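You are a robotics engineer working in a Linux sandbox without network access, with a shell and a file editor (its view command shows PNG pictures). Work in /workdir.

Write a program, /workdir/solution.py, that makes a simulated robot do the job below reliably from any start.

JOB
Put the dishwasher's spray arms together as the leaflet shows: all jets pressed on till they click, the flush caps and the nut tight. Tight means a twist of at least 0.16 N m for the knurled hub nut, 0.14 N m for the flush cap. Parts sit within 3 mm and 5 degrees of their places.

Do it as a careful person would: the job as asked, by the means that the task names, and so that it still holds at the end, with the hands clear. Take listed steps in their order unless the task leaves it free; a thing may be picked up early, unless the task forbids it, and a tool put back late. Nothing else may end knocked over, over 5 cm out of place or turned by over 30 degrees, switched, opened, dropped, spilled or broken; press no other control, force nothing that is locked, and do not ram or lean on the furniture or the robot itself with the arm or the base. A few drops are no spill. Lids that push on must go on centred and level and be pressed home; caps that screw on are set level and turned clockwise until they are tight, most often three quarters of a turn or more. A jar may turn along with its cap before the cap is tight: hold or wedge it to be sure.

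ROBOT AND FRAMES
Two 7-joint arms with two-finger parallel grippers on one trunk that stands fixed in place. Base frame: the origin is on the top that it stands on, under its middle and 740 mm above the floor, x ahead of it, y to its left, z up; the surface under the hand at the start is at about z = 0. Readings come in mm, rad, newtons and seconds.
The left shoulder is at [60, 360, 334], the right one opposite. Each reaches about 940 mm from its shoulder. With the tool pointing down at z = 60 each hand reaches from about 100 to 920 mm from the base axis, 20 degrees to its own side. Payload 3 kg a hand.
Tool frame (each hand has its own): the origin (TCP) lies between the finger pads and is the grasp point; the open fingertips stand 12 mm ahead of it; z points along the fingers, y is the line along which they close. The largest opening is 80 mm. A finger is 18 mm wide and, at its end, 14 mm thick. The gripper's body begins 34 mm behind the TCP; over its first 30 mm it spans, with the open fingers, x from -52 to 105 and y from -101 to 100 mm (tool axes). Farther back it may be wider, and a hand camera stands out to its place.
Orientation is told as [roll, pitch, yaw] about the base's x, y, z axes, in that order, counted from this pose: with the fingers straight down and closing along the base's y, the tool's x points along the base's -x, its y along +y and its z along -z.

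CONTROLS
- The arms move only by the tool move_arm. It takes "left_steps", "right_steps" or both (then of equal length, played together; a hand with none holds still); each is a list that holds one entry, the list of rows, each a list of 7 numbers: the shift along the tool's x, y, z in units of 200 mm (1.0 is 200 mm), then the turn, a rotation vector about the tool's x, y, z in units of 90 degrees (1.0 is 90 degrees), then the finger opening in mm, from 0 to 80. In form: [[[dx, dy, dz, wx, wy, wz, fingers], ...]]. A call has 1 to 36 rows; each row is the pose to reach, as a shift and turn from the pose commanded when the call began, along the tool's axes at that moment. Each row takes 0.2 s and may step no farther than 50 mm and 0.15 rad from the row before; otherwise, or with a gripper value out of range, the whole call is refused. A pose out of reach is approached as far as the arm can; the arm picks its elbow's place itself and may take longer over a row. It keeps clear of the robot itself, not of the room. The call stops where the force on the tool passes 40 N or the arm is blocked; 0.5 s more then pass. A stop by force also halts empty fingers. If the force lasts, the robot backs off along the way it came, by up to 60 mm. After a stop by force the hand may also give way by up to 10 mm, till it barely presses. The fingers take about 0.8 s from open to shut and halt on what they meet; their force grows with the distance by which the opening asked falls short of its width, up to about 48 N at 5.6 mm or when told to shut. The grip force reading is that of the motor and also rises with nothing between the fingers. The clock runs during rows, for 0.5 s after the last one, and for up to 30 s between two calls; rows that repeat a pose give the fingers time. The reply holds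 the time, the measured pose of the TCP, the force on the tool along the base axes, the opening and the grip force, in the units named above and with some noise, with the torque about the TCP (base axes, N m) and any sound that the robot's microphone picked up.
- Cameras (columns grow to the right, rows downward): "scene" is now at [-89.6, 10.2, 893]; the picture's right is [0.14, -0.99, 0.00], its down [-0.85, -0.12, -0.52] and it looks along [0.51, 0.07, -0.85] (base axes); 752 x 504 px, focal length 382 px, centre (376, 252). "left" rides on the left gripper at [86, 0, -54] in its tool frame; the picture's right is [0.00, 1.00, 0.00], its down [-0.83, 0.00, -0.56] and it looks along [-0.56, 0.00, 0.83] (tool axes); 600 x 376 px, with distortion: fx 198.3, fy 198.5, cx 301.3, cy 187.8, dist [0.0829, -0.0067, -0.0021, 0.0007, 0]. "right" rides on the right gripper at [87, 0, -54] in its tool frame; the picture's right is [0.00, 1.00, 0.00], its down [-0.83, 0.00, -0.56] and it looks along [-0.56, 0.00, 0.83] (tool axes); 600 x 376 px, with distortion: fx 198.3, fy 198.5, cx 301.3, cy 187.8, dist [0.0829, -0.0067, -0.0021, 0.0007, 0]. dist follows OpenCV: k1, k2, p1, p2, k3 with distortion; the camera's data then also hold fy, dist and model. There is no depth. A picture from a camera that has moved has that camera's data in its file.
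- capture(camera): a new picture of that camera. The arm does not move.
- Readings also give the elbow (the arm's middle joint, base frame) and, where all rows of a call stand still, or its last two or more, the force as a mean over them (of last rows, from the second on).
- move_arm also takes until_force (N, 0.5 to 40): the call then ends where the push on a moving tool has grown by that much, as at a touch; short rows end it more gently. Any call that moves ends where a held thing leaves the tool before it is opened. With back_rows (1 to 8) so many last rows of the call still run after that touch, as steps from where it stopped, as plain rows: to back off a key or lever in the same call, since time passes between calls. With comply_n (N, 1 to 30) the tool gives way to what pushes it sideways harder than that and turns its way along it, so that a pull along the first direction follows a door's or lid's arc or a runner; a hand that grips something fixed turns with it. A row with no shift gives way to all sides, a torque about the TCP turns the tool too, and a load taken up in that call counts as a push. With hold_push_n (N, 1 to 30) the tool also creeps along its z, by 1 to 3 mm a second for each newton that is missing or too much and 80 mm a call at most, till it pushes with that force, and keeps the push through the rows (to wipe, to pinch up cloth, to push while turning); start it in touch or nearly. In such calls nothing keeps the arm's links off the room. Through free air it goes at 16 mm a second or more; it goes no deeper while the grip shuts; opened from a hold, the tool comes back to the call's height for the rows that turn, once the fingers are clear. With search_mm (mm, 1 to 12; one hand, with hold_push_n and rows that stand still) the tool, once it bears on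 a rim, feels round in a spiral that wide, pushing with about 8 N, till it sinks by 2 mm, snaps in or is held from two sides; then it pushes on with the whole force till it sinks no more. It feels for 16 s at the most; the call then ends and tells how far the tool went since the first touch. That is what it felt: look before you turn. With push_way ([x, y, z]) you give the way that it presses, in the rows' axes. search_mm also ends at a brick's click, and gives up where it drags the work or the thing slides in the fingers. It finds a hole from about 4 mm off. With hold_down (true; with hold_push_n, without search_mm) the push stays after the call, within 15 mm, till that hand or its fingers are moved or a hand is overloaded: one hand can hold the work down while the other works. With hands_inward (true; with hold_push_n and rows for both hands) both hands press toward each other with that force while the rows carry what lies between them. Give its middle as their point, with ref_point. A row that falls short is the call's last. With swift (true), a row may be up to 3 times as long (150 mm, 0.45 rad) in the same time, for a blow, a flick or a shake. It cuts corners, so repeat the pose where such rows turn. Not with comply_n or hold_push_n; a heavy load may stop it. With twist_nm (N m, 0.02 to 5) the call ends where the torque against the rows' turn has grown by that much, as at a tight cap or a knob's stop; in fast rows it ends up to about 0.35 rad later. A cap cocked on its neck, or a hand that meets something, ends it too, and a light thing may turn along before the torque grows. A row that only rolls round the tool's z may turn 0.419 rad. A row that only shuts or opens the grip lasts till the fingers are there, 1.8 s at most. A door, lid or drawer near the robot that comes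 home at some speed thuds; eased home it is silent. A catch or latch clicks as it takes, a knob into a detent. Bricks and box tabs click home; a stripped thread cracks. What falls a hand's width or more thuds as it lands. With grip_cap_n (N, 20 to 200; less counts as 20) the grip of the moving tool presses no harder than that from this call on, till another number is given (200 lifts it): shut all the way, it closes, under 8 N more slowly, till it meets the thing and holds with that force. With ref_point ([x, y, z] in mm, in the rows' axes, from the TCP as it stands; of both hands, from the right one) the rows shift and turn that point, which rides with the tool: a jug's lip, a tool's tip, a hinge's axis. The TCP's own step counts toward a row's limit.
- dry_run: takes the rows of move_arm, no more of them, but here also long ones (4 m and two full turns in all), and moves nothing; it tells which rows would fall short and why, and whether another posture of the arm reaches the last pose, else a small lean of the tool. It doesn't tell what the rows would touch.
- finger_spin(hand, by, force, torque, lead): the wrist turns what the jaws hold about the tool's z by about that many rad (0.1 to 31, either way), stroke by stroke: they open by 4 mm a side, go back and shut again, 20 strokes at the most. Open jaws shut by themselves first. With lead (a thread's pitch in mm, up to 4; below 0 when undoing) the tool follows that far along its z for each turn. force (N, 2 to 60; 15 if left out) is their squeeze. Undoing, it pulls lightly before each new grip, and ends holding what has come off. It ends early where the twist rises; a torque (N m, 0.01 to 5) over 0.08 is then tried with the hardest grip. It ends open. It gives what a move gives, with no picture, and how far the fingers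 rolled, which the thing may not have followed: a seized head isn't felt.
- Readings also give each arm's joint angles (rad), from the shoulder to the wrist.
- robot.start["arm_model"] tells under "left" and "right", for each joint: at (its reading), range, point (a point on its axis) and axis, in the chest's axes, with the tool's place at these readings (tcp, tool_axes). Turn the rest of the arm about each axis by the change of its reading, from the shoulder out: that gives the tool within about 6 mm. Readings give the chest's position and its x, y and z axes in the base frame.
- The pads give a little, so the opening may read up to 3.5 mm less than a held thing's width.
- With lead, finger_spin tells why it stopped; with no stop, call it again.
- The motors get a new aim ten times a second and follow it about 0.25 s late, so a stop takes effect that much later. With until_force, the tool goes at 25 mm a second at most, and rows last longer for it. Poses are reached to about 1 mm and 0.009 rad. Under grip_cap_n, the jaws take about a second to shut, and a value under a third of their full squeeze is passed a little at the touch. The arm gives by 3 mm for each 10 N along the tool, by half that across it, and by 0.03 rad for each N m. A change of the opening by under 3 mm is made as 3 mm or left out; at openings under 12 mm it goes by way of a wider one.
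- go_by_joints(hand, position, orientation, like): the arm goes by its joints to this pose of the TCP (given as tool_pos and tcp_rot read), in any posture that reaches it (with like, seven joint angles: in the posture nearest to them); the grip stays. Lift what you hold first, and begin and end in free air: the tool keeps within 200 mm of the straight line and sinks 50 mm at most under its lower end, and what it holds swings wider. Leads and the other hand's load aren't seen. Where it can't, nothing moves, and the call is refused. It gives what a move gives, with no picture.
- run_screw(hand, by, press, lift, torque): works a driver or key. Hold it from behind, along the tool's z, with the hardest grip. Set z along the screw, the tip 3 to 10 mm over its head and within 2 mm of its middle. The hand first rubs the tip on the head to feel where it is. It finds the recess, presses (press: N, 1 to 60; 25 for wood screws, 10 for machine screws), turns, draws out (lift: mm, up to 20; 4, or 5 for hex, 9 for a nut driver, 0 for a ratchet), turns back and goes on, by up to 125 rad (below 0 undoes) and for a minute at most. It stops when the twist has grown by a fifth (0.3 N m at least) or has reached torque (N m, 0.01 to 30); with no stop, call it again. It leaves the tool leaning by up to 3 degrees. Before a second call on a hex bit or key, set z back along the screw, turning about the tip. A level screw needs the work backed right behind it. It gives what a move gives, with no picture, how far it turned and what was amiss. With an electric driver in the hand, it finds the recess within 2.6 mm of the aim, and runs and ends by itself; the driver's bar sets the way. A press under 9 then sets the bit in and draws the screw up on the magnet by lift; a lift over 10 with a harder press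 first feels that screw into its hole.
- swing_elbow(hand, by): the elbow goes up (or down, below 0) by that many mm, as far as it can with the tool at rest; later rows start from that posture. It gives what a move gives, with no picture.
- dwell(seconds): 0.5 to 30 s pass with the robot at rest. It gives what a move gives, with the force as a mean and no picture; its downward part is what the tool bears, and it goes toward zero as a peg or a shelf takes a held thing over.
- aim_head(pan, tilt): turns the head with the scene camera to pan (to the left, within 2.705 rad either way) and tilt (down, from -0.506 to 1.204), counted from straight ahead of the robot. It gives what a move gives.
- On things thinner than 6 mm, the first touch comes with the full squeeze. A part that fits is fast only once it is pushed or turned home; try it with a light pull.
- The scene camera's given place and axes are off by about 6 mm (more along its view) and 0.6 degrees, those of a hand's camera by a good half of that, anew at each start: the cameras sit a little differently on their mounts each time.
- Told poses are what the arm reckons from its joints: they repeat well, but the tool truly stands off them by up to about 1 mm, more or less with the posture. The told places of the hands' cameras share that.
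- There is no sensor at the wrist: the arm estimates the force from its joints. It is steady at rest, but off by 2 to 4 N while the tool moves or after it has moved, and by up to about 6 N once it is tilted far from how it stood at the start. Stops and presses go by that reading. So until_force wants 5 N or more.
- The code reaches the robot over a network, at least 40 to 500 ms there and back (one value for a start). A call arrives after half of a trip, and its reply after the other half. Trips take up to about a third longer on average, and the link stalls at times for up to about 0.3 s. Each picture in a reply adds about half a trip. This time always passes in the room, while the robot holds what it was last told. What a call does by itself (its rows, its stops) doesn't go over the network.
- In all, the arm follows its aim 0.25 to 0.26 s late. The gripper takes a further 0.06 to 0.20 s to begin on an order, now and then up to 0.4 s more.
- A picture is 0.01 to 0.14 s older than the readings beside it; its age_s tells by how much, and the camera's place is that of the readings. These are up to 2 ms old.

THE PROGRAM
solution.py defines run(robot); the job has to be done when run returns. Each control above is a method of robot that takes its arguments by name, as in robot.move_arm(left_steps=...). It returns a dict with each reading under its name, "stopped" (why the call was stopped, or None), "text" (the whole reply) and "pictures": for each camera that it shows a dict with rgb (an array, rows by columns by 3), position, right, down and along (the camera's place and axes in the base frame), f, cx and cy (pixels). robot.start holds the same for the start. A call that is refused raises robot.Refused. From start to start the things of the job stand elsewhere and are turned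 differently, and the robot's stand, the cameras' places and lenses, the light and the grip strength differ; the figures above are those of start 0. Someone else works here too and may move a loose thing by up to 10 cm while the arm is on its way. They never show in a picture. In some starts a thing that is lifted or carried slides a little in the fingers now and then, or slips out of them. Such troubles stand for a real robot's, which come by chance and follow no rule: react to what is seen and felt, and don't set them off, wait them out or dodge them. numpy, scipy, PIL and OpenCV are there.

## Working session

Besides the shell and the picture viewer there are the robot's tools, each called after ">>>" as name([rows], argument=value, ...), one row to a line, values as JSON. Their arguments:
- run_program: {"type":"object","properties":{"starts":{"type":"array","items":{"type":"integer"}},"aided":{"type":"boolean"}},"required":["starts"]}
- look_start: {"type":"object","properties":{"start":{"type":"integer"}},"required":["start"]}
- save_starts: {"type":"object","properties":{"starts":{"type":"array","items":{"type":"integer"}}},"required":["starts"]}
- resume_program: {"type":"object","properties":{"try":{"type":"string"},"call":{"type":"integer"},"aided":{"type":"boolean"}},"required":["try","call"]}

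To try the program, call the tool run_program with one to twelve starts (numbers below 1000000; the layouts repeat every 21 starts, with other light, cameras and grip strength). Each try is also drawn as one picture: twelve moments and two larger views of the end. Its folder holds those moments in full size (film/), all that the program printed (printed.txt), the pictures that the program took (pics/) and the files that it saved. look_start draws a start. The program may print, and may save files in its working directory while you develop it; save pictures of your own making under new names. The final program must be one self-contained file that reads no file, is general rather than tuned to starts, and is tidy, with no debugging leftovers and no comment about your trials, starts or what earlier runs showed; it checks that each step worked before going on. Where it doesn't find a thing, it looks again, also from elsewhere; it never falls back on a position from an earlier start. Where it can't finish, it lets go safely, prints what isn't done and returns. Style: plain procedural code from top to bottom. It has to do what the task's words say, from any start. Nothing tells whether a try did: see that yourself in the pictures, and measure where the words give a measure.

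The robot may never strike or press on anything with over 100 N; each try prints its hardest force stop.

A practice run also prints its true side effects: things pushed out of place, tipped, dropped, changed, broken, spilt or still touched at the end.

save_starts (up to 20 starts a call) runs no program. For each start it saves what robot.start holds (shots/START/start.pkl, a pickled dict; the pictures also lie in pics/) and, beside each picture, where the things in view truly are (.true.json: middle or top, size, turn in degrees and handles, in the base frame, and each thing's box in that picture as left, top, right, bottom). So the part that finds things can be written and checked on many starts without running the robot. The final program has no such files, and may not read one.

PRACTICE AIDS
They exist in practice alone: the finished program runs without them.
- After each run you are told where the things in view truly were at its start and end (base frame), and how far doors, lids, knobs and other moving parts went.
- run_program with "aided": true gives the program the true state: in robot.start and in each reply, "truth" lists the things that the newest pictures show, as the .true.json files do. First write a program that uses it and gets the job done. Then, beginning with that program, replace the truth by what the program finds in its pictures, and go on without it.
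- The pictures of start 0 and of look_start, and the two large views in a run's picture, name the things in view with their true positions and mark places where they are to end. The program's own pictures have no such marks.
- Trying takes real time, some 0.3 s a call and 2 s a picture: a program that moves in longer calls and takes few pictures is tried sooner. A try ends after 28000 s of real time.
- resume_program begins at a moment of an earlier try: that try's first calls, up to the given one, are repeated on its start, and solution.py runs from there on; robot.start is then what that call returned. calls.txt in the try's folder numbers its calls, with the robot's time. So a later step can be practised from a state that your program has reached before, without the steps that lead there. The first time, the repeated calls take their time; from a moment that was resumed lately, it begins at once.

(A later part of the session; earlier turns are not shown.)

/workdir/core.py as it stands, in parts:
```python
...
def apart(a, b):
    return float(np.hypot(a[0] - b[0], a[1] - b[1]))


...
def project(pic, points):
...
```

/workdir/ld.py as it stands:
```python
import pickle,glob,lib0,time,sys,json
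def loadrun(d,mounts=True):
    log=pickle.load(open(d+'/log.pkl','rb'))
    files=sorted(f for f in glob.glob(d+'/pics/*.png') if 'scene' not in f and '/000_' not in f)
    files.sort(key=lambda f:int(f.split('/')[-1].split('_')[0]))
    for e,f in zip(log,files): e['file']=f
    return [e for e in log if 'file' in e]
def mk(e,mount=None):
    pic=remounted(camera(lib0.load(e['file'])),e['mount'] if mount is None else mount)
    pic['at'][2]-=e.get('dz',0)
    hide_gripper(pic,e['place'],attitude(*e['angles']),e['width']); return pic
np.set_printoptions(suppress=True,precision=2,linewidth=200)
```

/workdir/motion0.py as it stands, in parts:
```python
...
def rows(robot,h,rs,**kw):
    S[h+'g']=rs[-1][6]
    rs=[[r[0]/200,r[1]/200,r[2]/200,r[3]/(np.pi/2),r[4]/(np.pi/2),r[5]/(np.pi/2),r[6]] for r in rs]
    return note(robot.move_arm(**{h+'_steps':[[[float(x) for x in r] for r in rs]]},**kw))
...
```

>>> run_program(starts=[1,2,8,12,16,19], aided=true)

```text
start 1: the program ran to its end; ended at 612 s after 425 calls; force stops 0; side effects: none; picture: runs/022_start1/film.png
truly, at the start (base frame, mm): wash arm middle [452.0, 33.0, 34.0], turned 89.0 degrees; hub seal middle [376.0, -363.0, 14.0], turned -88.0 degrees; rinse arm middle [485.0, -282.0, 15.0], turned -88.0 degrees; bearing washer middle [430.0, -361.0, 14.0], turned -88.0 degrees; knurled hub nut middle [488.0, -358.0, 11.0], turned -88.0 degrees; blue wash jet middle [325.0, 410.0, 13.0], turned -90.0 degrees; blue wash jet middle [551.0, 155.0, 9.0], turned -118.0 degrees; blue wash jet middle [383.0, 410.0, 13.0], turned -90.0 degrees; blue wash jet middle [549.0, 225.0, 9.0], turned 117.0 degrees; blue wash jet middle [440.0, 410.0, 13.0], turned -90.0 degrees; blue wash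 jet middle [414.0, 303.0, 13.0], turned 108.0 degrees; flush cap middle [548.0, -356.0, 11.0], turned -88.0 degrees; flush cap middle [606.0, -354.0, 11.0], turned -88.0 degrees; red rinse jet middle [498.0, 410.0, 13.0], turned -90.0 degrees; white rinse jet middle [411.0, 349.0, 13.0], turned -4.0 degrees; white rinse jet middle [555.0, 410.0, 13.0], turned -90.0 degrees
truly, at the end (base frame, mm): wash arm middle [452.0, 33.0, 34.0], turned 89.0 degrees; hub seal middle [518.0, -313.0, 6.0], turned -60.0 degrees; rinse arm middle [436.0, -48.0, 35.0], turned -99.0 degrees; bearing washer middle [421.0, -209.0, 2.0], turned -63.0 degrees; knurled hub nut middle [463.0, -18.0, 29.0], turned -93.0 degrees; blue wash jet middle [468.0, 95.0, 29.0], turned -109.0 degrees; blue wash jet middle [551.0, 155.0, 9.0], turned -118.0 degrees; blue wash jet middle [570.0, 309.0, 15.0], turned -90.0 degrees; blue wash jet middle [549.0, 225.0, 9.0], turned 117.0 degrees; blue wash jet middle [401.0, -22.0, 11.0], turned 171.0 degrees; blue wash jet middle [471.0, 35.0, 38.0], turned 96.0 degrees; flush cap middle [372.0, -7.0, 7.0], turned 70.0 degrees; flush cap middle [335.0, -33.0, 32.0], turned -55.0 degrees; red rinse jet middle [577.0, 435.0, 13.0], turned -138.0 degrees; white rinse jet middle [358.0, 321.0, 13.0], turned -57.0 degrees; white rinse jet middle [254.0, 150.0, 9.0], turned -154.0 degrees
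ring washer', 'centre': [421.0, -209.0, 2.0], 'size': [30.0, 30.0, 4.0], 'yaw': -63.0, 'tilt': 0, 'foot_top_z': [0.0, 4.0]}]
[  547.9 #379] SWING right [-0.674, 0.12, 1.002, 2.751, -0.298, 0.335, -0.691] -> [-0.672, 0.12, 1.0, 2.751, -0.298, 0.335, -0.688] [419.7, -208.7, 99.9]
[  552.6 #382] SWING right [-0.71, -0.258, 0.995, 2.88, 0.515, 0.457, -0.204] -> [-0.511, -0.208, 0.759, 2.892, 0.356, 0.426, -0.096] [399.9, -306.4, 130.5]
[  555.2 #385] SWING right [-0.473, -0.178, 0.876, 2.848, 0.314, 0.431, 0.112] -> [-0.469, -0.176, 0.873, 2.848, 0.323, 0.429, 0.103] [399.9, -246.3, 130.2]
[  556.6 #387] closer hub seal [ 376.13 -362.51   12.  ] tri [ 376.66 -362.63   11.55] 0.32
[  560.4 #388] lower  right [ 376.13 -362.51   36.4 ] [0. 0. 0.] -> -0.20 p=[ 375.2 -362.2   36.2] F=[-2.8, 1.3, 1.2] Tz=-0.06 w=42.0 gf=0.0
[  561.3 #390] closer hub seal [ 376.13 -362.51   12.  ] tri [ 376.51 -362.42   11.8 ] 0.35
[  563.5 #391] lower  right [ 376.13 -362.51   24.4 ] [0. 0. 0.] -> 0.40 p=[ 377.  -362.2   24.8] F=[-0.4, -0.4, 0.3] Tz=-0.02 w=42.0 gf=0.0
[  565.6 #392] fingers  right 0 -> None p=[ 377.  -362.3   24.9] F=[-0.5, -0.2, 0.3] Tz=-0.02 w=26.8 gf=15.8
[  565.6 #392] grasp  right hub seal [ 376.13 -362.51   12.  ] [ 376.13 -362.51   24.4 ] [0. 0. 0.] -> True 
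[  573.4 #396] EVENT {'heard': 'thud'} [521.7, -311.5, 109.6] [-0.7, -1.4, 1.3] 47.5
DROP hub seal [ 522. -311.  110.] [ 0.48  0.11 -0.08] [{'name': 'hub seal', 'centre': [518.0, -313.0, 6.0], 'size': [35.0, 35.0, 4.0], 'yaw': -60.0, 'tilt': 0, 'foot_top_z': [4.0, 8.0]}]
[  588.5 #407] SWING right [-0.932, 0.391, 0.949, 2.484, -0.675, 0.522, -0.712] -> [-0.473, 0.246, 0.536, 2.513, -0.307, 0.431, -0.967] [520.4, -310.3, 100.1]
[  595.0 #413] closer rinse arm [ 484.85 -280.98    4.  ] tri [ 485.12 -280.8     3.59] 0.17
[  598.7 #414] lower  right [ 484.85 -280.98   40.4 ] [0.04 0.   0.  ] -> -0.50 p=[ 484.2 -280.6   39.9] F=[-0.6, -0.3, -0.6] Tz=-0.1 w=47.5 gf=0.1
[  603.3 #418] lower  right [ 484.85 -280.98   24.9 ] [0.04 0.   0.  ] -> 0.70 p=[ 485.5 -281.    25.6] F=[0.6, -0.7, -0.7] Tz=-0.01 w=47.5 gf=0.1
[  604.6 #419] fingers  right 0 -> None p=[ 485.4 -281.    25.6] F=[0.6, -0.6, 0.1] Tz=0.01 w=39.5 gf=45.0
[  604.6 #419] grasp  right rinse arm [ 484.85 -280.98    4.  ] [ 484.85 -280.98   24.9 ] [0.04 0.   0.  ] -> True 
DROP rinse arm [427. -47. 110.] [0. 0. 0.] [{'name': 'rinse arm', 'centre': [436.0, -48.0, 35.0], 'size': [40.0, 276.0, 23.0], 'yaw': -99.0, 'tilt': 13, 'foot_top_z': [1.0, 70.0]}]

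start 2: the program ran to its end; ended at 512 s after 423 calls; force stops 0; side effects: none; picture: runs/022_start2/film.png
truly, at the start (base frame, mm): wash arm middle [437.0, 16.0, 34.0], turned -90.0 degrees; hub seal middle [338.0, -355.0, 14.0], turned -91.0 degrees; rinse arm middle [452.0, -280.0, 15.0], turned -91.0 degrees; bearing washer middle [392.0, -356.0, 14.0], turned -91.0 degrees; knurled hub nut middle [450.0, -357.0, 11.0], turned -91.0 degrees; blue wash jet middle [336.0, 392.0, 13.0], turned -83.0 degrees; blue wash jet middle [357.0, 333.0, 13.0], turned 51.0 degrees; blue wash jet middle [393.0, 399.0, 13.0], turned -83.0 degrees; blue wash jet middle [537.0, 172.0, 9.0], turned -120.0 degrees; blue wash jet middle [450.0, 406.0, 13.0], turned -83.0 degrees; blue wash jet middle [516.0, 236.0, 9.0], turned 33.0 degrees; flush cap middle [510.0, -359.0, 11.0], turned -91.0 degrees; flush cap middle [568.0, -360.0, 11.0], turned -91.0 degrees; red rinse jet middle [507.0, 412.0, 13.0], turned -83.0 degrees; white rinse jet middle [464.0, 348.0, 13.0], turned 44.0 degrees; white rinse jet middle [565.0, 419.0, 13.0], turned -83.0 degrees
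truly, at the end (base frame, mm): 
e': [30.0, 30.0, 4.0], 'yaw': -65.0, 'tilt': 0, 'foot_top_z': [0.0, 4.0]}]
[  456.7 #377] SWING right [-0.169, -0.372, 0.831, 2.665, 0.394, 0.775, 0.333] -> [-0.023, -0.325, 0.677, 2.67, 0.298, 0.754, 0.405] [384.9, -123.6, 219.4]
[  458.9 #380] SWING right [-0.096, -0.023, 0.82, 2.723, 0.038, 0.44, 0.686] -> [-0.096, -0.023, 0.82, 2.723, 0.044, 0.438, 0.682] [362.6, -96.6, 130.3]
[  468.0 #387] SWING right [-0.461, 0.129, 0.962, 2.735, -0.332, 0.346, -0.489] -> [-0.459, 0.127, 0.962, 2.735, -0.33, 0.346, -0.485] [392.2, -146.6, 100.6]
[  472.4 #390] SWING right [-0.677, -0.236, 0.901, 2.89, 0.44, 0.44, -0.197] -> [-0.332, -0.183, 0.497, 2.902, 0.208, 0.41, -0.035] [400.7, -322.8, 130.8]
[  474.7 #394] closer hub seal [ 339.21 -354.37   12.  ] tri [ 339.32 -354.5    11.67] 0.28
[  478.1 #395] lower  right [ 339.21 -354.37   36.4 ] [0.  0.1 0. ] -> 0.50 p=[ 339.1 -354.7   36.9] F=[2.2, -0.7, 0.9] Tz=0.18 w=42.0 gf=0.0
[  479.7 #398] closer hub seal [ 339.21 -354.37   12.  ] tri [ 339.26 -354.41   11.92] 0.32
[  481.5 #399] lower  right [ 339.21 -354.37   24.4 ] [0.  0.1 0. ] -> 0.00 p=[ 339.5 -354.    24.4] F=[0.9, -1.6, 0.5] Tz=0.27 w=42.0 gf=0.0
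[  482.9 #400] fingers  right 0 -> None p=[ 339.4 -354.1   24.3] F=[1.9, -0.6, 1.7] Tz=0.24 w=27.5 gf=16.1
[  482.9 #400] grasp  right hub seal [ 339.21 -354.37   12.  ] [ 339.21 -354.37   24.4 ] [0.  0.1 0. ] -> True 
[  489.5 #404] EVENT {'heard': 'thud'} [371.0, -51.1, 109.6] [1.0, 0.1, 1.4] 47.2
DROP hub seal [371. -51. 110.] [-0.47  0.55 -0.07] []
[  493.4 #407] SWING right [-0.082, -0.243, 0.881, 2.566, 0.278, 0.747, 0.572] -> [0.393, -0.169, 0.398, 2.571, 0.101, 0.728, 0.705] [369.5, -50.5, 220.6]
[  498.4 #413] closer rinse arm [ 452.52 -279.35    4.  ] tri [ 452.35 -279.44    4.41] 0.18
[  503.1 #415] lower  right [ 452.52 -279.35   40.4 ] [-0.02  0.    0.  ] -> 0.40 p=[ 452.3 -279.1   40.8] F=[1.3, -0.5, 1.9] Tz=0.15 w=47.2 gf=0.3
[  508.4 #419] lower  right [ 452.52 -279.35   24.9 ] [-0.02  0.    0.  ] -> 7.70 p=[ 452.5 -279.5   32.6] F=[1.5, -1.3, 1.5] Tz=0.23 w=47.2 gf=0.2
[  509.2 #420] grasp  right rinse arm [ 452.52 -279.35    4.  ] [ 452.52 -279.35   24.9 ] [-0.02  0.    0.  ] -> False 
[  510.2 #421] lower  right [ 452.52 -279.35   25.1 ] [-0.02  0.    0.  ] -> 7.70 p=[ 452.5 -279.2   32.8] F=[0.7, -0.9, 1.8] Tz=0.09 w=47.2 gf=0.0
[  511.0 #422] grasp  right rinse arm [ 452.52 -279.35    4.  ] [ 452.52 -279.35   25.1 ] [-0.02  0.    0.  ] -> False 
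TROUBLE rinse arm the grip missed the rinse arm

start 8: the program ran to its end; ended at 568 s after 403 calls; force stops 0; side effects: none; picture: runs/022_start8/film.png
truly, at the start (base frame, mm): wash arm middle [441.0, -38.0, 34.0], turned -93.0 degrees; hub seal middle [338.0, -418.0, 14.0], turned -88.0 degrees; rinse arm middle [447.0, -337.0, 15.0], turned -88.0 degrees; bearing washer middle [392.0, -416.0, 14.0], turned -88.0 degrees; knurled hub nut middle [450.0, -414.0, 11.0], turned -88.0 degrees; blue wash jet middle [316.0, 380.0, 13.0], turned -85.0 degrees; blue wash jet middle [525.0, 183.0, 9.0], turned 20.0 degrees; blue wash jet middle [373.0, 385.0, 13.0], turned -85.0 degrees; blue wash jet middle [380.0, 292.0, 13.0], turned 132.0 degrees; blue wash jet middle [430.0, 390.0, 13.0], turned -85.0 degrees; blue wash jet middle [540.0, 226.0, 9.0], turned 9.0 degrees; flush cap middle [510.0, -412.0, 11.0], turned -88.0 degrees; flush cap middle [568.0, -410.0, 11.0], turned -88.0 degrees; red rinse jet middle [488.0, 395.0, 13.0], turned -85.0 degrees; white rinse jet middle [531.0, 303.0, 13.0], turned 160.0 degrees; white rinse jet middle [545.0, 399.0, 13.0], turned -85.0 degrees
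truly, at the end (base frame, mm): 
, 14.0], 'yaw': -137.0, 'tilt': 180, 'foot_top_z': [0.0, 14.0]}]
[  488.1 #347] closer washer [ 393.35 -417.61   12.  ] tri [ 393.08 -417.56   12.18] 0.29
[  492.0 #348] lower  right [ 393.35 -417.61   36.4 ] [0. 0. 0.] -> 0.30 p=[ 393.9 -417.3   36.7] F=[0.4, -0.3, 1.3] Tz=0.13 w=38.2 gf=0.1
[  493.8 #351] closer washer [ 393.35 -417.61   12.  ] tri [ 393.13 -417.58   12.06] 0.29
[  495.8 #352] lower  right [ 393.35 -417.61   24.4 ] [0. 0. 0.] -> -0.20 p=[ 393.  -418.2   24.2] F=[1.2, 0.2, 0.9] Tz=0.06 w=38.2 gf=0.0
[  497.5 #353] fingers  right 0 -> None p=[ 393.1 -418.3   24.3] F=[1.1, 0.2, 1.2] Tz=0.06 w=29.1 gf=16.5
[  497.5 #353] grasp  right washer [ 393.35 -417.61   12.  ] [ 393.35 -417.61   24.4 ] [0. 0. 0.] -> True 
[  505.5 #357] EVENT {'heard': 'thud'} [390.9, -102.6, 110.4] [0.9, 0.6, -0.1] 42.1
DROP washer [ 391. -102.  110.] [ 0.27  0.11 -0.23] [{'name': 'bearing washer', 'centre': [388.0, -106.0, 2.0], 'size': [30.0, 30.0, 4.0], 'yaw': -71.0, 'tilt': 0, 'foot_top_z': [0.0, 4.0]}]
[  525.5 #373] closer hub seal [ 339.18 -419.62   12.  ] tri [ 339.09 -419.44   11.65] 0.26
[  529.4 #374] lower  right [ 339.18 -419.62   36.4 ] [0.   0.06 0.  ] -> -0.30 p=[ 339.5 -420.5   36.1] F=[0.4, 0.6, 0.8] Tz=-0.01 w=42.1 gf=0.0
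[  530.3 #376] closer hub seal [ 339.18 -419.62   12.  ] tri [ 339.05 -419.34   11.82] 0.26
[  532.1 #377] lower  right [ 339.18 -419.62   24.4 ] [0.   0.06 0.  ] -> 0.40 p=[ 339.5 -419.6   24.8] F=[1.0, 0.2, 0.6] Tz=0.1 w=42.1 gf=0.0
[  534.3 #378] fingers  right 0 -> None p=[ 339.5 -419.5   24.9] F=[0.8, 0.3, 0.6] Tz=0.1 w=27.8 gf=16.7
[  534.3 #378] grasp  right hub seal [ 339.18 -419.62   12.  ] [ 339.18 -419.62   24.4 ] [0.   0.06 0.  ] -> True 
[  542.2 #382] EVENT {'heard': 'thud'} [500.1, -16.8, 110.0] [0.0, 0.2, 0.9] 47.5
DROP hub seal [500. -77. 110.] [ 0.6   0.18 -0.01] []
[  550.1 #390] closer rinse arm [ 448.28 -338.43    4.  ] tri [ 448.45 -338.59    3.77] 0.16
[  553.9 #391] lower  right [ 448.28 -338.43   40.4 ] [0.03 0.   0.  ] -> 0.70 p=[ 448.7 -338.7   41.1] F=[-0.3, 0.9, 1.3] Tz=0.02 w=47.5 gf=0.1
[  559.4 #396] lower  right [ 448.28 -338.43   24.9 ] [0.03 0.   0.  ] -> 0.90 p=[ 448.  -338.5   25.8] F=[-0.9, -0.5, 0.8] Tz=0.05 w=47.5 gf=0.1
[  561.3 #397] fingers  right 0 -> None p=[ 447.9 -338.6   25.6] F=[-1.1, -0.6, 0.6] Tz=0.09 w=39.6 gf=44.8
[  561.3 #397] grasp  right rinse arm [ 448.28 -338.43    4.  ] [ 448.28 -338.43   24.9 ] [0.03 0.   0.  ] -> True 
DROP rinse arm [ 469. -274.  110.] [-0.  0.  0.] []

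start 12: the program ran to its end; ended at 491 s after 405 calls; force stops 0; side effects: sa end0 on the floor; picture: runs/022_start12/film.png
truly, at the start (base frame, mm): wash arm middle [492.0, 120.0, 34.0], turned -91.0 degrees; hub seal middle [361.0, -264.0, 14.0], turned -87.0 degrees; rinse arm middle [469.0, -182.0, 15.0], turned -87.0 degrees; bearing washer middle [415.0, -262.0, 14.0], turned -87.0 degrees; knurled hub nut middle [473.0, -259.0, 11.0], turned -87.0 degrees; blue wash jet middle [325.0, 510.0, 13.0], turned -90.0 degrees; blue wash jet middle [394.0, 459.0, 13.0], turned 30.0 degrees; blue wash jet middle [383.0, 510.0, 13.0], turned -90.0 degrees; blue wash jet middle [576.0, 270.0, 9.0], turned -134.0 degrees; blue wash jet middle [440.0, 510.0, 13.0], turned -90.0 degrees; blue wash jet middle [440.0, 440.0, 13.0], turned -90.0 degrees; flush cap middle [533.0, -256.0, 11.0], turned -87.0 degrees; flush cap middle [591.0, -254.0, 11.0], turned -87.0 degrees; red rinse jet middle [498.0, 510.0, 13.0], turned -90.0 degrees; white rinse jet middle [335.0, 366.0, 9.0], turned 175.0 degrees; white rinse jet middle [555.0, 510.0, 13.0], turned -90.0 degrees
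truly, at the end (base frame, mm): wash arm middle [492.0, 120.0, 34.0], turned -91.0 degrees; hub seal middle [363.0, -255.0, 14.0], turned -72.0 degrees; rinse arm middle [409.0, -14.0, 26.0], turned -92.0 degrees; bearing washer middle [487.0, -123.0, 2.0], turned -70.0 degrees; knurled hub nut middle [374.0, -213.0, 11.0], turned 46.0 degrees; blue wash jet middle [326.0, 510.0, 13.0], turned -90.0 degrees; blue wash jet middle [222.0, 321.0, 11.0], turned -78.0 degrees; blue wash jet middle [138.0, 21.0, 11.0], turned -139.0 degrees; blue wash jet middle [576.0, 270.0, 9.0], turned -134.0 degrees; blue wash jet middle [328.0, 345.0, 9.0], turned -167.0 degrees; blue wash jet middle [300.0, 310.0, 11.0], turned 145.0 degrees; flush cap middle [417.0, -120.0, 7.0], turned 19.0 degrees; red rinse jet middle [301.0, 236.0, 9.0], turned -87.0 degrees; white rinse jet middle [430.0, 292.0, 9.0], turned -85.0 degrees; white rinse jet middle [354.0, 571.0, 9.0], turned -121.0 degrees; red rinse jet middle [393.0, -132.0, 9.0], turned -80.0 degrees
5 -258.3    20.4 ] [0. 0. 0.] -> True 
DROP hub nut [ 376. -242.  110.] [ 0.89  0.01 -0.23] [{'name': 'knurled hub nut', 'centre': [374.0, -212.0, 11.0], 'size': [34.0, 34.0, 14.0], 'yaw': 46.0, 'tilt': 180, 'foot_top_z': [4.0, 18.0]}]
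[  427.4 #348] closer washer [ 416.05 -260.9    12.  ] tri [ 416.19 -260.9    11.9 ] 0.14
[  430.7 #349] lower  right [ 416.05 -260.9    36.4 ] [0. 0. 0.] -> 0.20 p=[ 416.7 -260.2   36.6] F=[0.8, 0.5, 1.3] Tz=0.01 w=38.3 gf=0.0
[  433.7 #354] closer washer [ 416.05 -260.9    12.  ] tri [ 415.96 -260.73   12.31] 0.16
[  435.5 #355] lower  right [ 416.05 -260.9    24.4 ] [0. 0. 0.] -> 0.20 p=[ 416.1 -260.4   24.6] F=[0.9, 1.3, 1.2] Tz=0.18 w=38.3 gf=0.0
[  436.8 #356] fingers  right 0 -> None p=[ 415.8 -260.    24.5] F=[0.1, 0.6, 1.0] Tz=0.06 w=29.0 gf=17.4
[  436.8 #356] grasp  right washer [ 416.05 -260.9    12.  ] [ 416.05 -260.9    24.4 ] [0. 0. 0.] -> True 
DROP washer [ 495. -125.  110.] [0.38 0.39 0.02] [{'name': 'bearing washer', 'centre': [487.0, -123.0, 2.0], 'size': [30.0, 30.0, 4.0], 'yaw': -70.0, 'tilt': 0, 'foot_top_z': [0.0, 4.0]}]
[  460.3 #376] closer hub seal [ 364.39 -254.86   12.  ] tri [ 364.7  -254.9    11.58] 0.16
[  463.6 #377] lower  right [ 364.39 -254.86   36.4 ] [0. 0. 0.] -> -0.20 p=[ 364.3 -255.6   36.2] F=[0.2, 0.2, 2.1] Tz=0.05 w=41.9 gf=0.1
[  466.6 #382] closer hub seal [ 364.39 -254.86   12.  ] tri [ 364.55 -254.71   11.97] 0.19
[  469.5 #384] lower  right [ 364.39 -254.86   24.4 ] [0. 0. 0.] -> 5.60 p=[ 364.2 -254.4   30. ] F=[-0.2, 0.8, 1.0] Tz=0.0 w=42.2 gf=0.3
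[  470.2 #385] grasp  right hub seal [ 364.39 -254.86   12.  ] [ 364.39 -254.86   24.4 ] [0. 0. 0.] -> False 
TROUBLE hub seal the grip missed the hub seal
[  475.1 #392] closer rinse arm [ 469.95 -180.66    4.  ] tri [ 469.52 -180.61    4.73] 0.12
[  478.2 #393] lower  right [ 469.95 -180.66   40.4 ] [0.04 0.   0.  ] -> 1.20 p=[ 470.6 -180.6   41.6] F=[1.5, -0.8, 1.8] Tz=0.06 w=47.9 gf=0.0
[  483.0 #398] lower  right [ 469.95 -180.66   24.9 ] [0.04 0.   0.  ] -> -0.30 p=[ 470.1 -181.2   24.6] F=[0.5, 0.4, 0.3] Tz=-0.04 w=47.9 gf=0.1
[  484.7 #399] fingers  right 0 -> None p=[ 470.1 -181.2   24.7] F=[0.4, 0.2, 0.3] Tz=-0.08 w=39.6 gf=37.4
[  484.7 #399] grasp  right rinse arm [ 469.95 -180.66    4.  ] [ 469.95 -180.66   24.9 ] [0.04 0.   0.  ] -> True 
DROP rinse arm [411.  10. 110.] [ 0.  0. -0.] [{'name': 'rinse arm', 'centre': [409.0, -14.0, 26.0], 'size': [40.0, 276.0, 23.0], 'yaw': -92.0, 'tilt': 6, 'foot_top_z': [0.0, 51.0]}]

start 16: the program ran to its end; ended at 521 s after 390 calls; force stops 0; side effects: none; picture: runs/022_start16/film.png
truly, at the start (base frame, mm): wash arm middle [457.0, 16.0, 34.0], turned -90.0 degrees; hub seal middle [360.0, -371.0, 14.0], turned -90.0 degrees; rinse arm middle [472.0, -294.0, 15.0], turned -90.0 degrees; bearing washer middle [414.0, -371.0, 14.0], turned -90.0 degrees; knurled hub nut middle [472.0, -371.0, 11.0], turned -90.0 degrees; blue wash jet middle [352.0, 430.0, 13.0], turned -83.0 degrees; blue wash jet middle [531.0, 151.0, 9.0], turned -10.0 degrees; blue wash jet middle [409.0, 437.0, 13.0], turned -83.0 degrees; blue wash jet middle [386.0, 353.0, 13.0], turned -83.0 degrees; blue wash jet middle [466.0, 445.0, 13.0], turned -83.0 degrees; blue wash jet middle [432.0, 280.0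, 9.0], turned -70.0 degrees; flush cap middle [532.0, -372.0, 11.0], turned -90.0 degrees; flush cap middle [590.0, -372.0, 11.0], turned -90.0 degrees; red rinse jet middle [523.0, 452.0, 13.0], turned -83.0 degrees; white rinse jet middle [593.0, 220.0, 9.0], turned 15.0 degrees; white rinse jet middle [580.0, 459.0, 13.0], turned -83.0 degrees
truly, at the end (base frame, mm): 
40.6 gf=0.0
[  437.7 #329] fingers  right 0 -> None p=[ 471.5 -371.8   19.9] F=[-1.1, -0.6, 0.8] Tz=0.11 w=33.0 gf=47.0
[  437.7 #329] grasp  right hub nut [ 471.4  -371.91    4.  ] [ 471.4  -371.91   20.4 ] [0. 0. 0.] -> True 
DROP hub nut [ 536. -228.  110.] [ 0.44  0.44 -0.13] []
[  452.1 #341] closer washer [ 414.74 -371.27   12.  ] tri [ 414.62 -371.31   12.03] 0.18
[  455.6 #342] lower  right [ 414.74 -371.27   36.4 ] [0. 0. 0.] -> -0.40 p=[ 414.9 -371.    36. ] F=[-1.8, -1.9, 0.0] Tz=0.06 w=38.1 gf=0.1
[  455.6 #343] closer washer [ 414.74 -371.27   12.  ] tri [ 414.45 -371.17   12.29] 0.17
[  457.5 #344] lower  right [ 414.74 -371.27   24.4 ] [0. 0. 0.] -> -0.20 p=[ 415.2 -371.2   24.2] F=[-0.5, -0.9, 0.7] Tz=0.16 w=38.1 gf=0.0
[  459.1 #345] fingers  right 0 -> None p=[ 415.2 -371.2   24.2] F=[-0.6, -0.7, 0.7] Tz=0.13 w=29.1 gf=17.7
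[  459.1 #345] grasp  right washer [ 414.74 -371.27   12.  ] [ 414.74 -371.27   24.4 ] [0. 0. 0.] -> True 
[  467.7 #349] EVENT {'heard': 'thud'} [515.1, -100.3, 110.2] [0.3, -1.1, 0.0] 42.2
DROP washer [ 516. -160.  110.] [-0.81  0.44 -0.25] []
[  476.2 #357] closer hub seal [ 360.51 -370.91   12.  ] tri [ 360.22 -370.89   12.47] 0.05
[  479.9 #358] lower  right [ 360.51 -370.91   36.4 ] [0. 0. 0.] -> 0.30 p=[ 360.4 -370.1   36.7] F=[-0.4, -1.5, 1.1] Tz=0.17 w=42.2 gf=0.0
[  483.4 #363] closer hub seal [ 360.51 -370.91   12.  ] tri [ 360.18 -370.77   12.46] 0.18
[  485.4 #364] lower  right [ 360.51 -370.91   24.4 ] [0. 0. 0.] -> 0.50 p=[ 360.7 -371.4   24.9] F=[-0.3, -0.6, 1.3] Tz=0.12 w=42.2 gf=0.0
[  487.3 #365] fingers  right 0 -> None p=[ 360.5 -371.4   24.7] F=[-0.8, -0.5, 1.3] Tz=0.06 w=27.8 gf=16.8
[  487.3 #365] grasp  right hub seal [ 360.51 -370.91   12.  ] [ 360.51 -370.91   24.4 ] [0. 0. 0.] -> True 
DROP hub seal [415.   8. 110.] [ 0.55  0.28 -0.06] []
[  503.7 #377] closer rinse arm [ 472.99 -294.76    4.  ] tri [ 473.46 -294.75    3.2 ] 0.16
[  507.1 #378] lower  right [ 472.99 -294.76   40.4 ] [-0.01  0.    0.  ] -> 0.70 p=[ 472.2 -294.7   41.1] F=[-0.7, -0.2, -1.0] Tz=0.05 w=47.4 gf=0.0
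[  512.2 #383] lower  right [ 472.99 -294.76   24.9 ] [-0.01  0.    0.  ] -> 0.50 p=[ 472.4 -294.9   25.4] F=[-1.2, -0.5, 1.3] Tz=0.14 w=47.4 gf=0.1
[  513.3 #384] fingers  right 0 -> None p=[ 472.4 -294.9   25.4] F=[-1.8, -0.5, 2.1] Tz=0.13 w=39.4 gf=47.1
[  513.3 #384] grasp  right rinse arm [ 472.99 -294.76    4.  ] [ 472.99 -294.76   24.9 ] [-0.01  0.    0.  ] -> True 
DROP rinse arm [509. -30. 110.] [0. 0. 0.] []

start 19: the program ran to its end; ended at 447 s after 298 calls; force stops 0; side effects: none; picture: runs/022_start19/film.png
truly, at the start (base frame, mm): wash arm middle [425.0, -75.0, 34.0], turned -95.0 degrees; hub seal middle [359.0, -468.0, 14.0], turned -90.0 degrees; rinse arm middle [471.0, -391.0, 15.0], turned -90.0 degrees; bearing washer middle [413.0, -468.0, 14.0], turned -90.0 degrees; knurled hub nut middle [471.0, -468.0, 11.0], turned -90.0 degrees; blue wash jet middle [319.0, 359.0, 13.0], turned -93.0 degrees; blue wash jet middle [459.0, 255.0, 13.0], turned -105.0 degrees; blue wash jet middle [376.0, 355.0, 13.0], turned -93.0 degrees; blue wash jet middle [536.0, 255.0, 13.0], turned 96.0 degrees; blue wash jet middle [433.0, 352.0, 13.0], turned -93.0 degrees; blue wash jet middle [536.0, 123.0, 9.0], turned -89.0 degrees; flush cap middle [531.0, -468.0, 11.0], turned -90.0 degrees; flush cap middle [589.0, -468.0, 11.0], turned -90.0 degrees; red rinse jet middle [491.0, 349.0, 13.0], turned -93.0 degrees; white rinse jet middle [568.0, 75.0, 9.0], turned -143.0 degrees; white rinse jet middle [548.0, 345.0, 13.0], turned -93.0 degrees
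truly, at the end (base frame, mm): 
   4.77] 0.09
[  369.7 #248] lower  right [ 471.23 -467.82   20.4 ] [0. 0. 0.] -> -0.50 p=[ 470.6 -467.5   19.9] F=[-0.7, -0.8, 0.5] Tz=0.03 w=39.7 gf=0.1
[  370.9 #249] fingers  right 0 -> None p=[ 470.6 -467.4   20. ] F=[-0.6, -0.8, 0.6] Tz=0.03 w=33.1 gf=38.2
[  370.9 #249] grasp  right hub nut [ 471.23 -467.82    4.  ] [ 471.23 -467.82   20.4 ] [0. 0. 0.] -> True 
DROP hub nut [ 411. -264.  110.] [-0.13  0.55 -0.2 ] []
[  388.6 #261] closer washer [ 414.76 -467.85   12.  ] tri [ 414.34 -467.89   12.49] 0.2
[  392.7 #262] lower  right [ 414.76 -467.85   36.4 ] [0. 0. 0.] -> -0.40 p=[ 414.5 -468.    36. ] F=[-0.4, -0.6, 0.4] Tz=0.03 w=38.3 gf=0.1
[  392.7 #263] closer washer [ 414.76 -467.85   12.  ] tri [ 414.31 -467.72   12.37] 0.28
[  395.1 #264] lower  right [ 414.76 -467.85   24.4 ] [0. 0. 0.] -> 0.60 p=[ 414.6 -467.8   25. ] F=[-0.5, -0.3, 0.0] Tz=0.0 w=38.3 gf=0.0
[  396.7 #265] fingers  right 0 -> None p=[ 414.5 -467.9   24.5] F=[-0.8, -0.3, 0.4] Tz=-0.04 w=29.0 gf=18.1
[  396.7 #265] grasp  right washer [ 414.76 -467.85   12.  ] [ 414.76 -467.85   24.4 ] [0. 0. 0.] -> True 
[  399.4 #267] SWING right [0.546, -0.028, -0.857, 2.819, -0.066, 0.34, -0.248] -> [0.545, -0.028, -0.855, 2.819, -0.07, 0.34, -0.246] [414.8, -467.6, 110.1]
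[  404.7 #270] EVENT {'heard': 'thud'} [468.0, -293.8, 109.8] [-1.1, -0.3, 1.3] 42.0
DROP washer [ 468. -353.  110.] [-0.59  0.22 -0.08] []
[  411.6 #275] SWING right [0.656, -0.234, -0.927, 2.883, -0.443, 0.44, 0.147] -> [0.351, -0.182, -0.571, 2.896, -0.243, 0.414, 0.01] [400.6, -413.9, 130.0]
[  414.8 #279] closer hub seal [ 397.15 -416.85    9.93] tri [ 396.7  -417.13   10.63] 0.33
[  420.7 #281] lower  right [ 397.15 -416.85   34.33] [0. 0. 0.] -> 4.97 p=[ 397.4 -417.2   39.3] F=[-0.2, 0.2, 1.2] Tz=0.08 w=42.0 gf=0.1
TROUBLE hub seal something is in the way over the hub seal
[  428.9 #288] closer rinse arm [ 470.75 -390.56    4.  ] tri [ 470.82 -390.65    3.94] 0.18
[  432.9 #289] lower  right [ 470.75 -390.56   40.4 ] [-0.  0.  0.] -> -0.10 p=[ 470.1 -390.7   40.3] F=[-1.0, 0.0, 0.3] Tz=0.05 w=48.1 gf=0.0
[  436.0 #291] lower  right [ 470.75 -390.56   24.9 ] [-0.  0.  0.] -> -0.30 p=[ 471.5 -390.4   24.6] F=[-0.2, -1.6, 1.5] Tz=-0.03 w=48.1 gf=0.0
[  437.8 #292] fingers  right 0 -> None p=[ 471.6 -390.3   24.6] F=[-0.3, -1.5, 1.4] Tz=0.0 w=39.7 gf=37.7
[  437.8 #292] grasp  right rinse arm [ 470.75 -390.56    4.  ] [ 470.75 -390.56   24.9 ] [-0.  0.  0.] -> True 
DROP rinse arm [ 520. -261.  110.] [-0.  0.  0.] []
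```

```bash
cd /workdir && grep -h 'DROP\|TROUBLE' runs/022_*/printed.txt | sed -E "s/'name': '[a-z ]+', //; s/'size': \[[0-9., ]+\], //; s/'//g" | cut -c1-170; for d in runs/021_* runs/019_* runs/014_*; do echo $d $(sed -n '/===== put on the hub seal/,/===== put on the rinse/p' $d/printed.txt | grep 'lower.* 41\.\|lower.* 4[0-2]\.[0-9]* *\]\|EVENT' | sed -E 's/.*-> ([-0-9.]+) .* w=([0-9.]+).*/short \1 w \2;/; s/.*first touch: ([^"]*\]).*/SPIRAL \1/' | cut -c1-60); done
```

```text
DROP blue jet [484. 329. 110.] [-0.14  0.52 -0.04] [{centre: [570.0, 308.0, 15.0], yaw: -89.0, tilt: 90, foot_top_z: [1.0, 29.0]}]
DROP blue jet [383.  81. 110.] [ 0.67  0.05 -0.13] [{centre: [401.0, -17.0, 11.0], yaw: 139.0, tilt: 90, foot_top_z: [-3.0, 24.0]}]
DROP blue jet [483.  66. 110.] [ 0.07  0.1  -0.28] [{centre: [471.0, 35.0, 38.0], yaw: 97.0, tilt: 138, foot_top_z: [21.0, 54.0]}]
DROP blue jet [455.  52. 110.] [-0.53  0.2  -0.01] [{centre: [468.0, 95.0, 29.0], yaw: -109.0, tilt: 0, foot_top_z: [20.0, 37.0]}]
DROP white jet [433. 352. 110.] [ 0.96  0.55 -0.22] [{centre: [365.0, 314.0, 13.0], yaw: -53.0, tilt: 90, foot_top_z: [0.0, 26.0]}]
DROP white jet [377. 166. 110.] [-0.98  0.44  0.08] [{centre: [254.0, 150.0, 9.0], yaw: -154.0, tilt: 180, foot_top_z: [0.0, 17.0]}]
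DROP red jet [371. 317. 110.] [-0.2   0.56 -0.07] [{centre: [577.0, 434.0, 13.0], yaw: -138.0, tilt: 90, foot_top_z: [1.0, 26.0]}]
DROP red jet [447. 310. 110.] [-0.04  0.16 -0.01] []
DROP flush cap [386.  29. 110.] [ 0.99  0.52 -0.15] [{centre: [397.0, -37.0, 16.0], yaw: 39.0, tilt: 131, foot_top_z: [-3.0, 35.0]}]
DROP flush cap [ 405. -283.  110.] [0.15 0.32 0.04] [{centre: [389.0, -280.0, 27.0], yaw: -79.0, tilt: 0, foot_top_z: [20.0, 34.0]}]
DROP hub nut [455. -36. 110.] [0.26 0.18 0.28] [{centre: [458.0, -17.0, 31.0], yaw: -91.0, tilt: 31, foot_top_z: [15.0, 47.0]}]
DROP washer [ 417. -226.  110.] [ 0.43  0.07 -0.14] [{centre: [421.0, -209.0, 2.0], yaw: -63.0, tilt: 0, foot_top_z: [0.0, 4.0]}]
DROP hub seal [ 522. -311.  110.] [ 0.48  0.11 -0.08] [{centre: [518.0, -313.0, 6.0], yaw: -60.0, tilt: 0, foot_top_z: [4.0, 8.0]}]
DROP rinse arm [427. -47. 110.] [0. 0. 0.] [{centre: [436.0, -48.0, 35.0], yaw: -99.0, tilt: 13, foot_top_z: [1.0, 70.0]}]
DROP blue jet [422. 307. 110.] [-0.2   0.25  0.04] [{centre: [222.0, 321.0, 11.0], yaw: -78.0, tilt: 90, foot_top_z: [0.0, 21.0]}]
TROUBLE blue jet the left hand did not get to [190. 371. 130.]: out of reach
DROP blue jet [371. 337. 110.] [ 0.31  0.05 -0.29] [{centre: [300.0, 310.0, 11.0], yaw: 145.0, tilt: 83, foot_top_z: [-4.0, 25.0]}]
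DROP blue jet [467. 218. 110.] [ 0.17  0.48 -0.06] [{centre: [161.0, 41.0, 11.0], yaw: 41.0, tilt: 90, foot_top_z: [-4.0, 25.0]}]
DROP blue jet [411. 260. 110.] [-0.71  0.04  0.2 ] [{centre: [328.0, 345.0, 9.0], yaw: -167.0, tilt: 0, foot_top_z: [0.0, 17.0]}]
DROP white jet [461. 472. 110.] [ 0.99  0.41 -0.12] [{centre: [430.0, 292.0, 9.0], yaw: -85.0, tilt: 130, foot_top_z: [-5.0, 23.0]}]
DROP white jet [452. 477. 110.] [-0.02  0.11  0.28] [{centre: [354.0, 571.0, 9.0], yaw: -121.0, tilt: 90, foot_top_z: [-4.0, 22.0]}]
DROP red jet [424. 195. 110.] [0.41 0.19 0.08] [{centre: [301.0, 236.0, 9.0], yaw: -87.0, tilt: 90, foot_top_z: [-3.0, 22.0]}]
DROP red jet [410. 314. 110.] [ 0.76  0.53 -0.15] []
DROP flush cap [525. -13. 110.] [ 0.75  0.12 -0.18] [{centre: [1420.0, 334.0, -724.0], yaw: -106.0, tilt: 95, foot_top_z: [-747.0, -701.0]}]
DROP flush cap [452. -11. 110.] [0.84 0.57 0.16] [{centre: [417.0, -120.0, 7.0], yaw: 19.0, tilt: 180, foot_top_z: [0.0, 14.0]}]
DROP hub nut [ 376. -242.  110.] [ 0.89  0.01 -0.23] [{centre: [374.0, -212.0, 11.0], yaw: 46.0, tilt: 180, foot_top_z: [4.0, 18.0]}]
DROP washer [ 495. -125.  110.] [0.38 0.39 0.02] [{centre: [487.0, -123.0, 2.0], yaw: -70.0, tilt: 0, foot_top_z: [0.0, 4.0]}]
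TROUBLE hub seal the grip missed the hub seal
DROP rinse arm [411.  10. 110.] [ 0.  0. -0.] [{centre: [409.0, -14.0, 26.0], yaw: -92.0, tilt: 6, foot_top_z: [0.0, 51.0]}]
DROP blue jet [447. 194. 110.] [-0.95  0.09 -0.29] [{centre: [413.0, 137.0, 10.0], yaw: 117.0, tilt: 138, foot_top_z: [-5.0, 24.0]}]
DROP blue jet [464. 117. 110.] [-0.2   0.19  0.03] [{centre: [398.0, 142.0, 10.0], yaw: 44.0, tilt: 138, foot_top_z: [-6.0, 25.0]}, {name: blue wash jet, centre: [370.0, 
DROP blue jet [403. 239. 110.] [-0.2   0.52 -0.22] [{centre: [225.0, 388.0, 11.0], yaw: 119.0, tilt: 90, foot_top_z: [-3.0, 24.0]}]
TROUBLE blue jet the left hand did not get to [223. 386. 100.]: out of reach
DROP blue jet [396. 326. 110.] [-0.54  0.45 -0.16] [{centre: [356.0, 174.0, 11.0], yaw: -48.0, tilt: 90, foot_top_z: [-4.0, 25.0]}, {name: blue wash jet, centre: [415.0, 
DROP white jet [508.  75. 110.] [-0.82  0.3   0.02] [{centre: [520.0, 134.0, 9.0], yaw: -142.0, tilt: 130, foot_top_z: [-5.0, 24.0]}]
DROP white jet [475.  63. 110.] [-0.11  0.51 -0.03] [{centre: [490.0, 137.0, 9.0], yaw: 16.0, tilt: 90, foot_top_z: [-3.0, 22.0]}]
DROP red jet [492. 268. 110.] [-0.62  0.44 -0.13] [{centre: [431.0, 250.0, 9.0], yaw: 11.0, tilt: 130, foot_top_z: [-5.0, 24.0]}]
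DROP red jet [508.  75. 110.] [-0.48  0.06 -0.3 ] []
DROP flush cap [ 516. -156.  110.] [0.03 0.29 0.04] [{centre: [510.0, -119.0, 7.0], yaw: -33.0, tilt: 180, foot_top_z: [0.0, 14.0]}]
DROP flush cap [ 406. -201.  110.] [-0.77  0.24  0.18] []
DROP hub nut [ 536. -228.  110.] [ 0.44  0.44 -0.13] []
DROP washer [ 516. -160.  110.] [-0.81  0.44 -0.25] []
DROP hub seal [415.   8. 110.] [ 0.55  0.28 -0.06] []
DROP rinse arm [509. -30. 110.] [0. 0. 0.] []
TROUBLE blue jet the blue jet is no longer where it was seen
DROP blue jet [469. 137. 110.] [-0.67  0.35  0.2 ] [{centre: [627.0, 135.0, 10.0], yaw: 15.0, tilt: 138, foot_top_z: [-6.0, 26.0]}]
DROP blue jet [440. 254. 110.] [ 0.88  0.42 -0.11] [{centre: [288.0, 374.0, 15.0], yaw: 6.0, tilt: 90, foot_top_z: [1.0, 29.0]}]
DROP blue jet [533. 158. 110.] [0.25 0.46 0.12] []
DROP white jet [373. 134. 110.] [-0.94  0.34  0.3 ] []
DROP white jet [534.  43. 110.] [ 0.8   0.5  -0.02] []
DROP red jet [383. 285. 110.] [-0.01  0.51  0.11] []
DROP red jet [418. 234. 110.] [0.46 0.1  0.14] []
DROP flush cap [ 413. -427.  110.] [-0.44  0.44  0.13] []
TROUBLE flush cap the grip missed the flush cap
DROP hub nut [ 411. -264.  110.] [-0.13  0.55 -0.2 ] []
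DROP washer [ 468. -353.  110.] [-0.59  0.22 -0.08] []
TROUBLE hub seal something is in the way over the hub seal
DROP rinse arm [ 520. -261.  110.] [-0.  0.  0.] []
DROP blue jet [445. 166. 110.] [-0.2   0.22  0.03] [{centre: [391.0, 84.0, 9.0], yaw: 58.0, tilt: 0, foot_top_z: [0.0, 17.0]}]
DROP blue jet [448. 242. 110.] [0.18 0.52 0.25] [{centre: [386.0, 250.0, 9.0], yaw: 169.0, tilt: 0, foot_top_z: [0.0, 17.0]}]
DROP blue jet [387.  99. 110.] [0.16 0.48 0.18] [{centre: [399.0, 64.0, 9.0], yaw: 56.0, tilt: 0, foot_top_z: [0.0, 17.0]}, {name: blue wash jet, centre: [405.0, 167.0, 1
DROP blue jet [422. 193. 110.] [ 0.41  0.39 -0.25] [{centre: [373.0, 70.0, 11.0], yaw: 102.0, tilt: 90, foot_top_z: [-3.0, 24.0]}, {name: blue wash jet, centre: [397.0, 1
DROP white jet [448. 351. 110.] [ 0.98  0.19 -0.03] [{centre: [400.0, 330.0, 13.0], yaw: 81.0, tilt: 90, foot_top_z: [3.0, 24.0]}]
DROP white jet [506. 171. 110.] [-0.45  0.11  0.24] [{centre: [446.0, 270.0, 9.0], yaw: -124.0, tilt: 0, foot_top_z: [0.0, 17.0]}]
DROP red jet [516. 132. 110.] [-0.42  0.27 -0.05] []
DROP red jet [437. 167. 110.] [ 0.68  0.16 -0.09] [{centre: [329.0, 110.0, 9.0], yaw: -176.0, tilt: 130, foot_top_z: [-5.0, 24.0]}]
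DROP flush cap [ 450. -299.  110.] [ 0.65  0.04 -0.16] [{centre: [450.0, -290.0, 27.0], yaw: -55.0, tilt: 0, foot_top_z: [20.0, 34.0]}]
DROP flush cap [ 452. -131.  110.] [ 0.56  0.52 -0.12] [{centre: [361.0, -123.0, 7.0], yaw: -117.0, tilt: 180, foot_top_z: [0.0, 14.0]}]
DROP hub nut [ 520. -352.  110.] [0.27 0.08 0.05] [{centre: [508.0, -356.0, 11.0], yaw: -77.0, tilt: 0, foot_top_z: [4.0, 18.0]}]
DROP washer [ 384. -124.  110.] [-0.56  0.47  0.2 ] [{centre: [394.0, -146.0, 2.0], yaw: -65.0, tilt: 0, foot_top_z: [0.0, 4.0]}]
DROP hub seal [371. -51. 110.] [-0.47  0.55 -0.07] []
TROUBLE rinse arm the grip missed the rinse arm
DROP blue jet [384. 144. 110.] [-0.34  0.42  0.26] [{centre: [127.0, 227.0, 10.0], yaw: 139.0, tilt: 138, foot_top_z: [-6.0, 26.0]}]
DROP blue jet [438.  -5. 110.] [0.96 0.39 0.19] [{centre: [389.0, -22.0, 10.0], yaw: -134.0, tilt: 138, foot_top_z: [-6.0, 26.0]}]
DROP blue jet [501. 117. 110.] [ 0.56  0.25 -0.1 ] [{centre: [484.0, 76.0, 11.0], yaw: 178.0, tilt: 85, foot_top_z: [-3.0, 25.0]}]
DROP blue jet [487. 225. 110.] [ 0.02  0.02 -0.26] [{centre: [501.0, 258.0, 11.0], yaw: 42.0, tilt: 90, foot_top_z: [-4.0, 25.0]}]
DROP white jet [458. 177. 110.] [ 0.66  0.17 -0.07] [{centre: [340.0, 71.0, 9.0], yaw: -47.0, tilt: 130, foot_top_z: [-5.0, 24.0]}]
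DROP white jet [513. 151. 110.] [0.68 0.51 0.29] [{centre: [573.0, 47.0, 9.0], yaw: -72.0, tilt: 130, foot_top_z: [-6.0, 25.0]}]
DROP red jet [408. 103. 110.] [-0.33  0.37  0.17] [{centre: [216.0, 150.0, 9.0], yaw: 58.0, tilt: 90, foot_top_z: [-4.0, 22.0]}]
DROP red jet [451. -38. 110.] [-0.4   0.16 -0.09] []
DROP flush cap [ 466. -162.  110.] [-0.7   0.3   0.17] [{centre: [534.0, -159.0, 7.0], yaw: -117.0, tilt: 180, foot_top_z: [0.0, 14.0]}]
DROP flush cap [ 429. -135.  110.] [0.89 0.31 0.01] [{centre: [223.0, 228.0, 16.0], yaw: -156.0, tilt: 95, foot_top_z: [-7.0, 39.0]}]
TROUBLE flush cap the right hand did not get to [192. 277. 130.]: out of reach
DROP hub nut [ 516. -159.  110.] [-0.46  0.07  0.08] [{centre: [496.0, -143.0, 7.0], yaw: -137.0, tilt: 180, foot_top_z: [0.0, 14.0]}]
DROP washer [ 391. -102.  110.] [ 0.27  0.11 -0.23] [{centre: [388.0, -106.0, 2.0], yaw: -71.0, tilt: 0, foot_top_z: [0.0, 4.0]}]
DROP hub seal [500. -77. 110.] [ 0.6   0.18 -0.01] []
DROP rinse arm [ 469. -274.  110.] [-0.  0.  0.] []
runs/021_start15 short 0.40 w 33.1; short 3.70 w 21.6;
runs/021_start25 short 0.00 w 34.1; short 3.90 w 22.6;
runs/021_start27 short 18.90 w 34.0; SPIRAL [-2.3, 3.4, 0.0]']} [444.8, 109.8, 40.6] [-0.1, -1.8, short 0.00 w 34.0; short 3.80 w 23.2;
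runs/021_start31 short 0.50 w 33.9; short 3.70 w 21.8;
runs/021_start32 short 0.40 w 34.1; short 3.80 w 22.0;
runs/021_start34 short 16.40 w 33.8; SPIRAL [0.7, -2.5, -4.2]']} [421.6, 4.8, 54.1] [0.0, 3.9, 4. short 12.20 w 34.0; short 0.40 w 34.0; short 3.90 w 22.4;
runs/019_start0 short 19.60 w 33.2; SPIRAL [-0.3, -0.3, -20.8]']} [479.8, 114.1, 40.6] [0.5, -0. short -0.40 w 33.2; short 3.90 w 18.2;
runs/019_start15
runs/019_start25 short 22.20 w 33.2; SPIRAL [-2.2, -0.1, -23.4]']} [418.0, 16.8, 40.1] [0.0, -0.2 short 0.10 w 33.2; short 3.90 w 18.0;
runs/019_start26 short -0.40 w 33.9; short 3.40 w 17.6;
runs/019_start27
runs/019_start28 short 0.80 w 33.9; short 4.10 w 17.9;
runs/019_start3 short -0.80 w 33.8; short 22.10 w 17.9; short 22.60 w 17.9; short 21.60 w 17.9; short 22.80 w 17.9; short 22.10 w 17.9; short 4.70 w 17.9;
runs/019_start31 short 20.00 w 34.1; SPIRAL [0.0, -0.5, -21.1]']} [451.4, 119.5, 40.5] [1.1, -0.3 short -0.20 w 34.1; short 4.20 w 17.6;
runs/019_start32
runs/019_start33 short 19.40 w 34.0; SPIRAL [-0.6, -0.7, -20.5]']} [493.6, 119.0, 40.4] [-0.7, -0 short -0.30 w 34.0; short 4.10 w 17.3;
runs/019_start34 short 0.20 w 34.0; short 3.90 w 18.0;
runs/019_start8 short 19.60 w 34.0; SPIRAL [0.8, -0.5, -20.0]']} [441.7, -34.8, 40.7] [1.3, 0.8, short -0.30 w 34.0; short 4.00 w 17.7;
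runs/014_start0
runs/014_start1 short 19.60 w 34.0; SPIRAL [-0.8, -0.2, -20.3]\nchest position: [-0.1, -0.0, 333 short 0.10 w 34.0; short 4.69 w 18.1;
runs/014_start15
runs/014_start2 short 19.80 w 34.0; SPIRAL [0.3, -0.3, -20.9]\nchest position: [0.1, 0.0, 334.1] short 0.00 w 34.0; short 3.44 w 18.0;
runs/014_start3 short 19.50 w 33.8; SPIRAL [0.8, -0.6, -20.7]\nchest position: [-0.1, -0.0, 334. short -0.40 w 33.8; short 3.67 w 17.9;
runs/014_start8
```

```bash
cd /workdir && cat > cases.py <<'E'
def load_cases(pattern='runs/022_*'):
    out=[]
    for d in sorted(glob.glob(pattern)):
        L=loadrun(d); cur=None
        for e in L:
            if isinstance(e['tag'],tuple):
                if cur is None or cur['truth0'] is not e['tag'][2] and cur['truth0']!=e['tag'][2]:
                    cur=dict(run=d,kind=e['tag'][1],truth0=e['tag'][2],views=[]); out.append(cur)
                cur['views'].append(e)
    out=[c for c in out if len(c['views'])==4]
    for c in out:
        t=[t for t in (c['views'][2]['truth'] or []) if t['name']==c['truth0']['name']]
        c['truth']=min(t,key=lambda t:apart(t['centre'],c['truth0']['centre']),default=c['truth0'])
    return out
E
cat > t15.py <<'E'
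exec(open('core.py').read()); exec(open('ld.py').read()); exec(open('cases.py').read())
C=load_cases(); print(len(C)); rows=[]
for i,c in enumerate(C):
    if c['kind'] in sys.argv[1].split(',') and c['truth']['tilt']>5:
        row=[]
        for e in c['views']:
            pic=mk(e); u,v=project(pic,np.array(c['truth']['centre'])).round().astype(int)
            im=cv2.copyMakeBorder(pic['rgb'],40,40,40,40,0)[v+8:v+72,u+8:u+72]
            im=cv2.resize(im,(160,160),interpolation=cv2.INTER_CUBIC); im=(255*np.clip(im/np.percentile(im,99.5),0,1)).astype('u1')[...,::-1].copy()
            row.append(im)
        cv2.putText(row[0],f"{i} {c['truth']['tilt']}",(2,14),0,.5,(0,0,255),1)
        rows.append(np.hstack(row))
if len(rows)%2: rows.append(rows[0]*0)
cv2.imwrite('v/a.png',np.vstack([np.hstack(rows[k:k+2]) for k in range(0,len(rows),2)]))
E
python3 t15.py 'white jet,flush cap,hub nut'
```

```text
49
```

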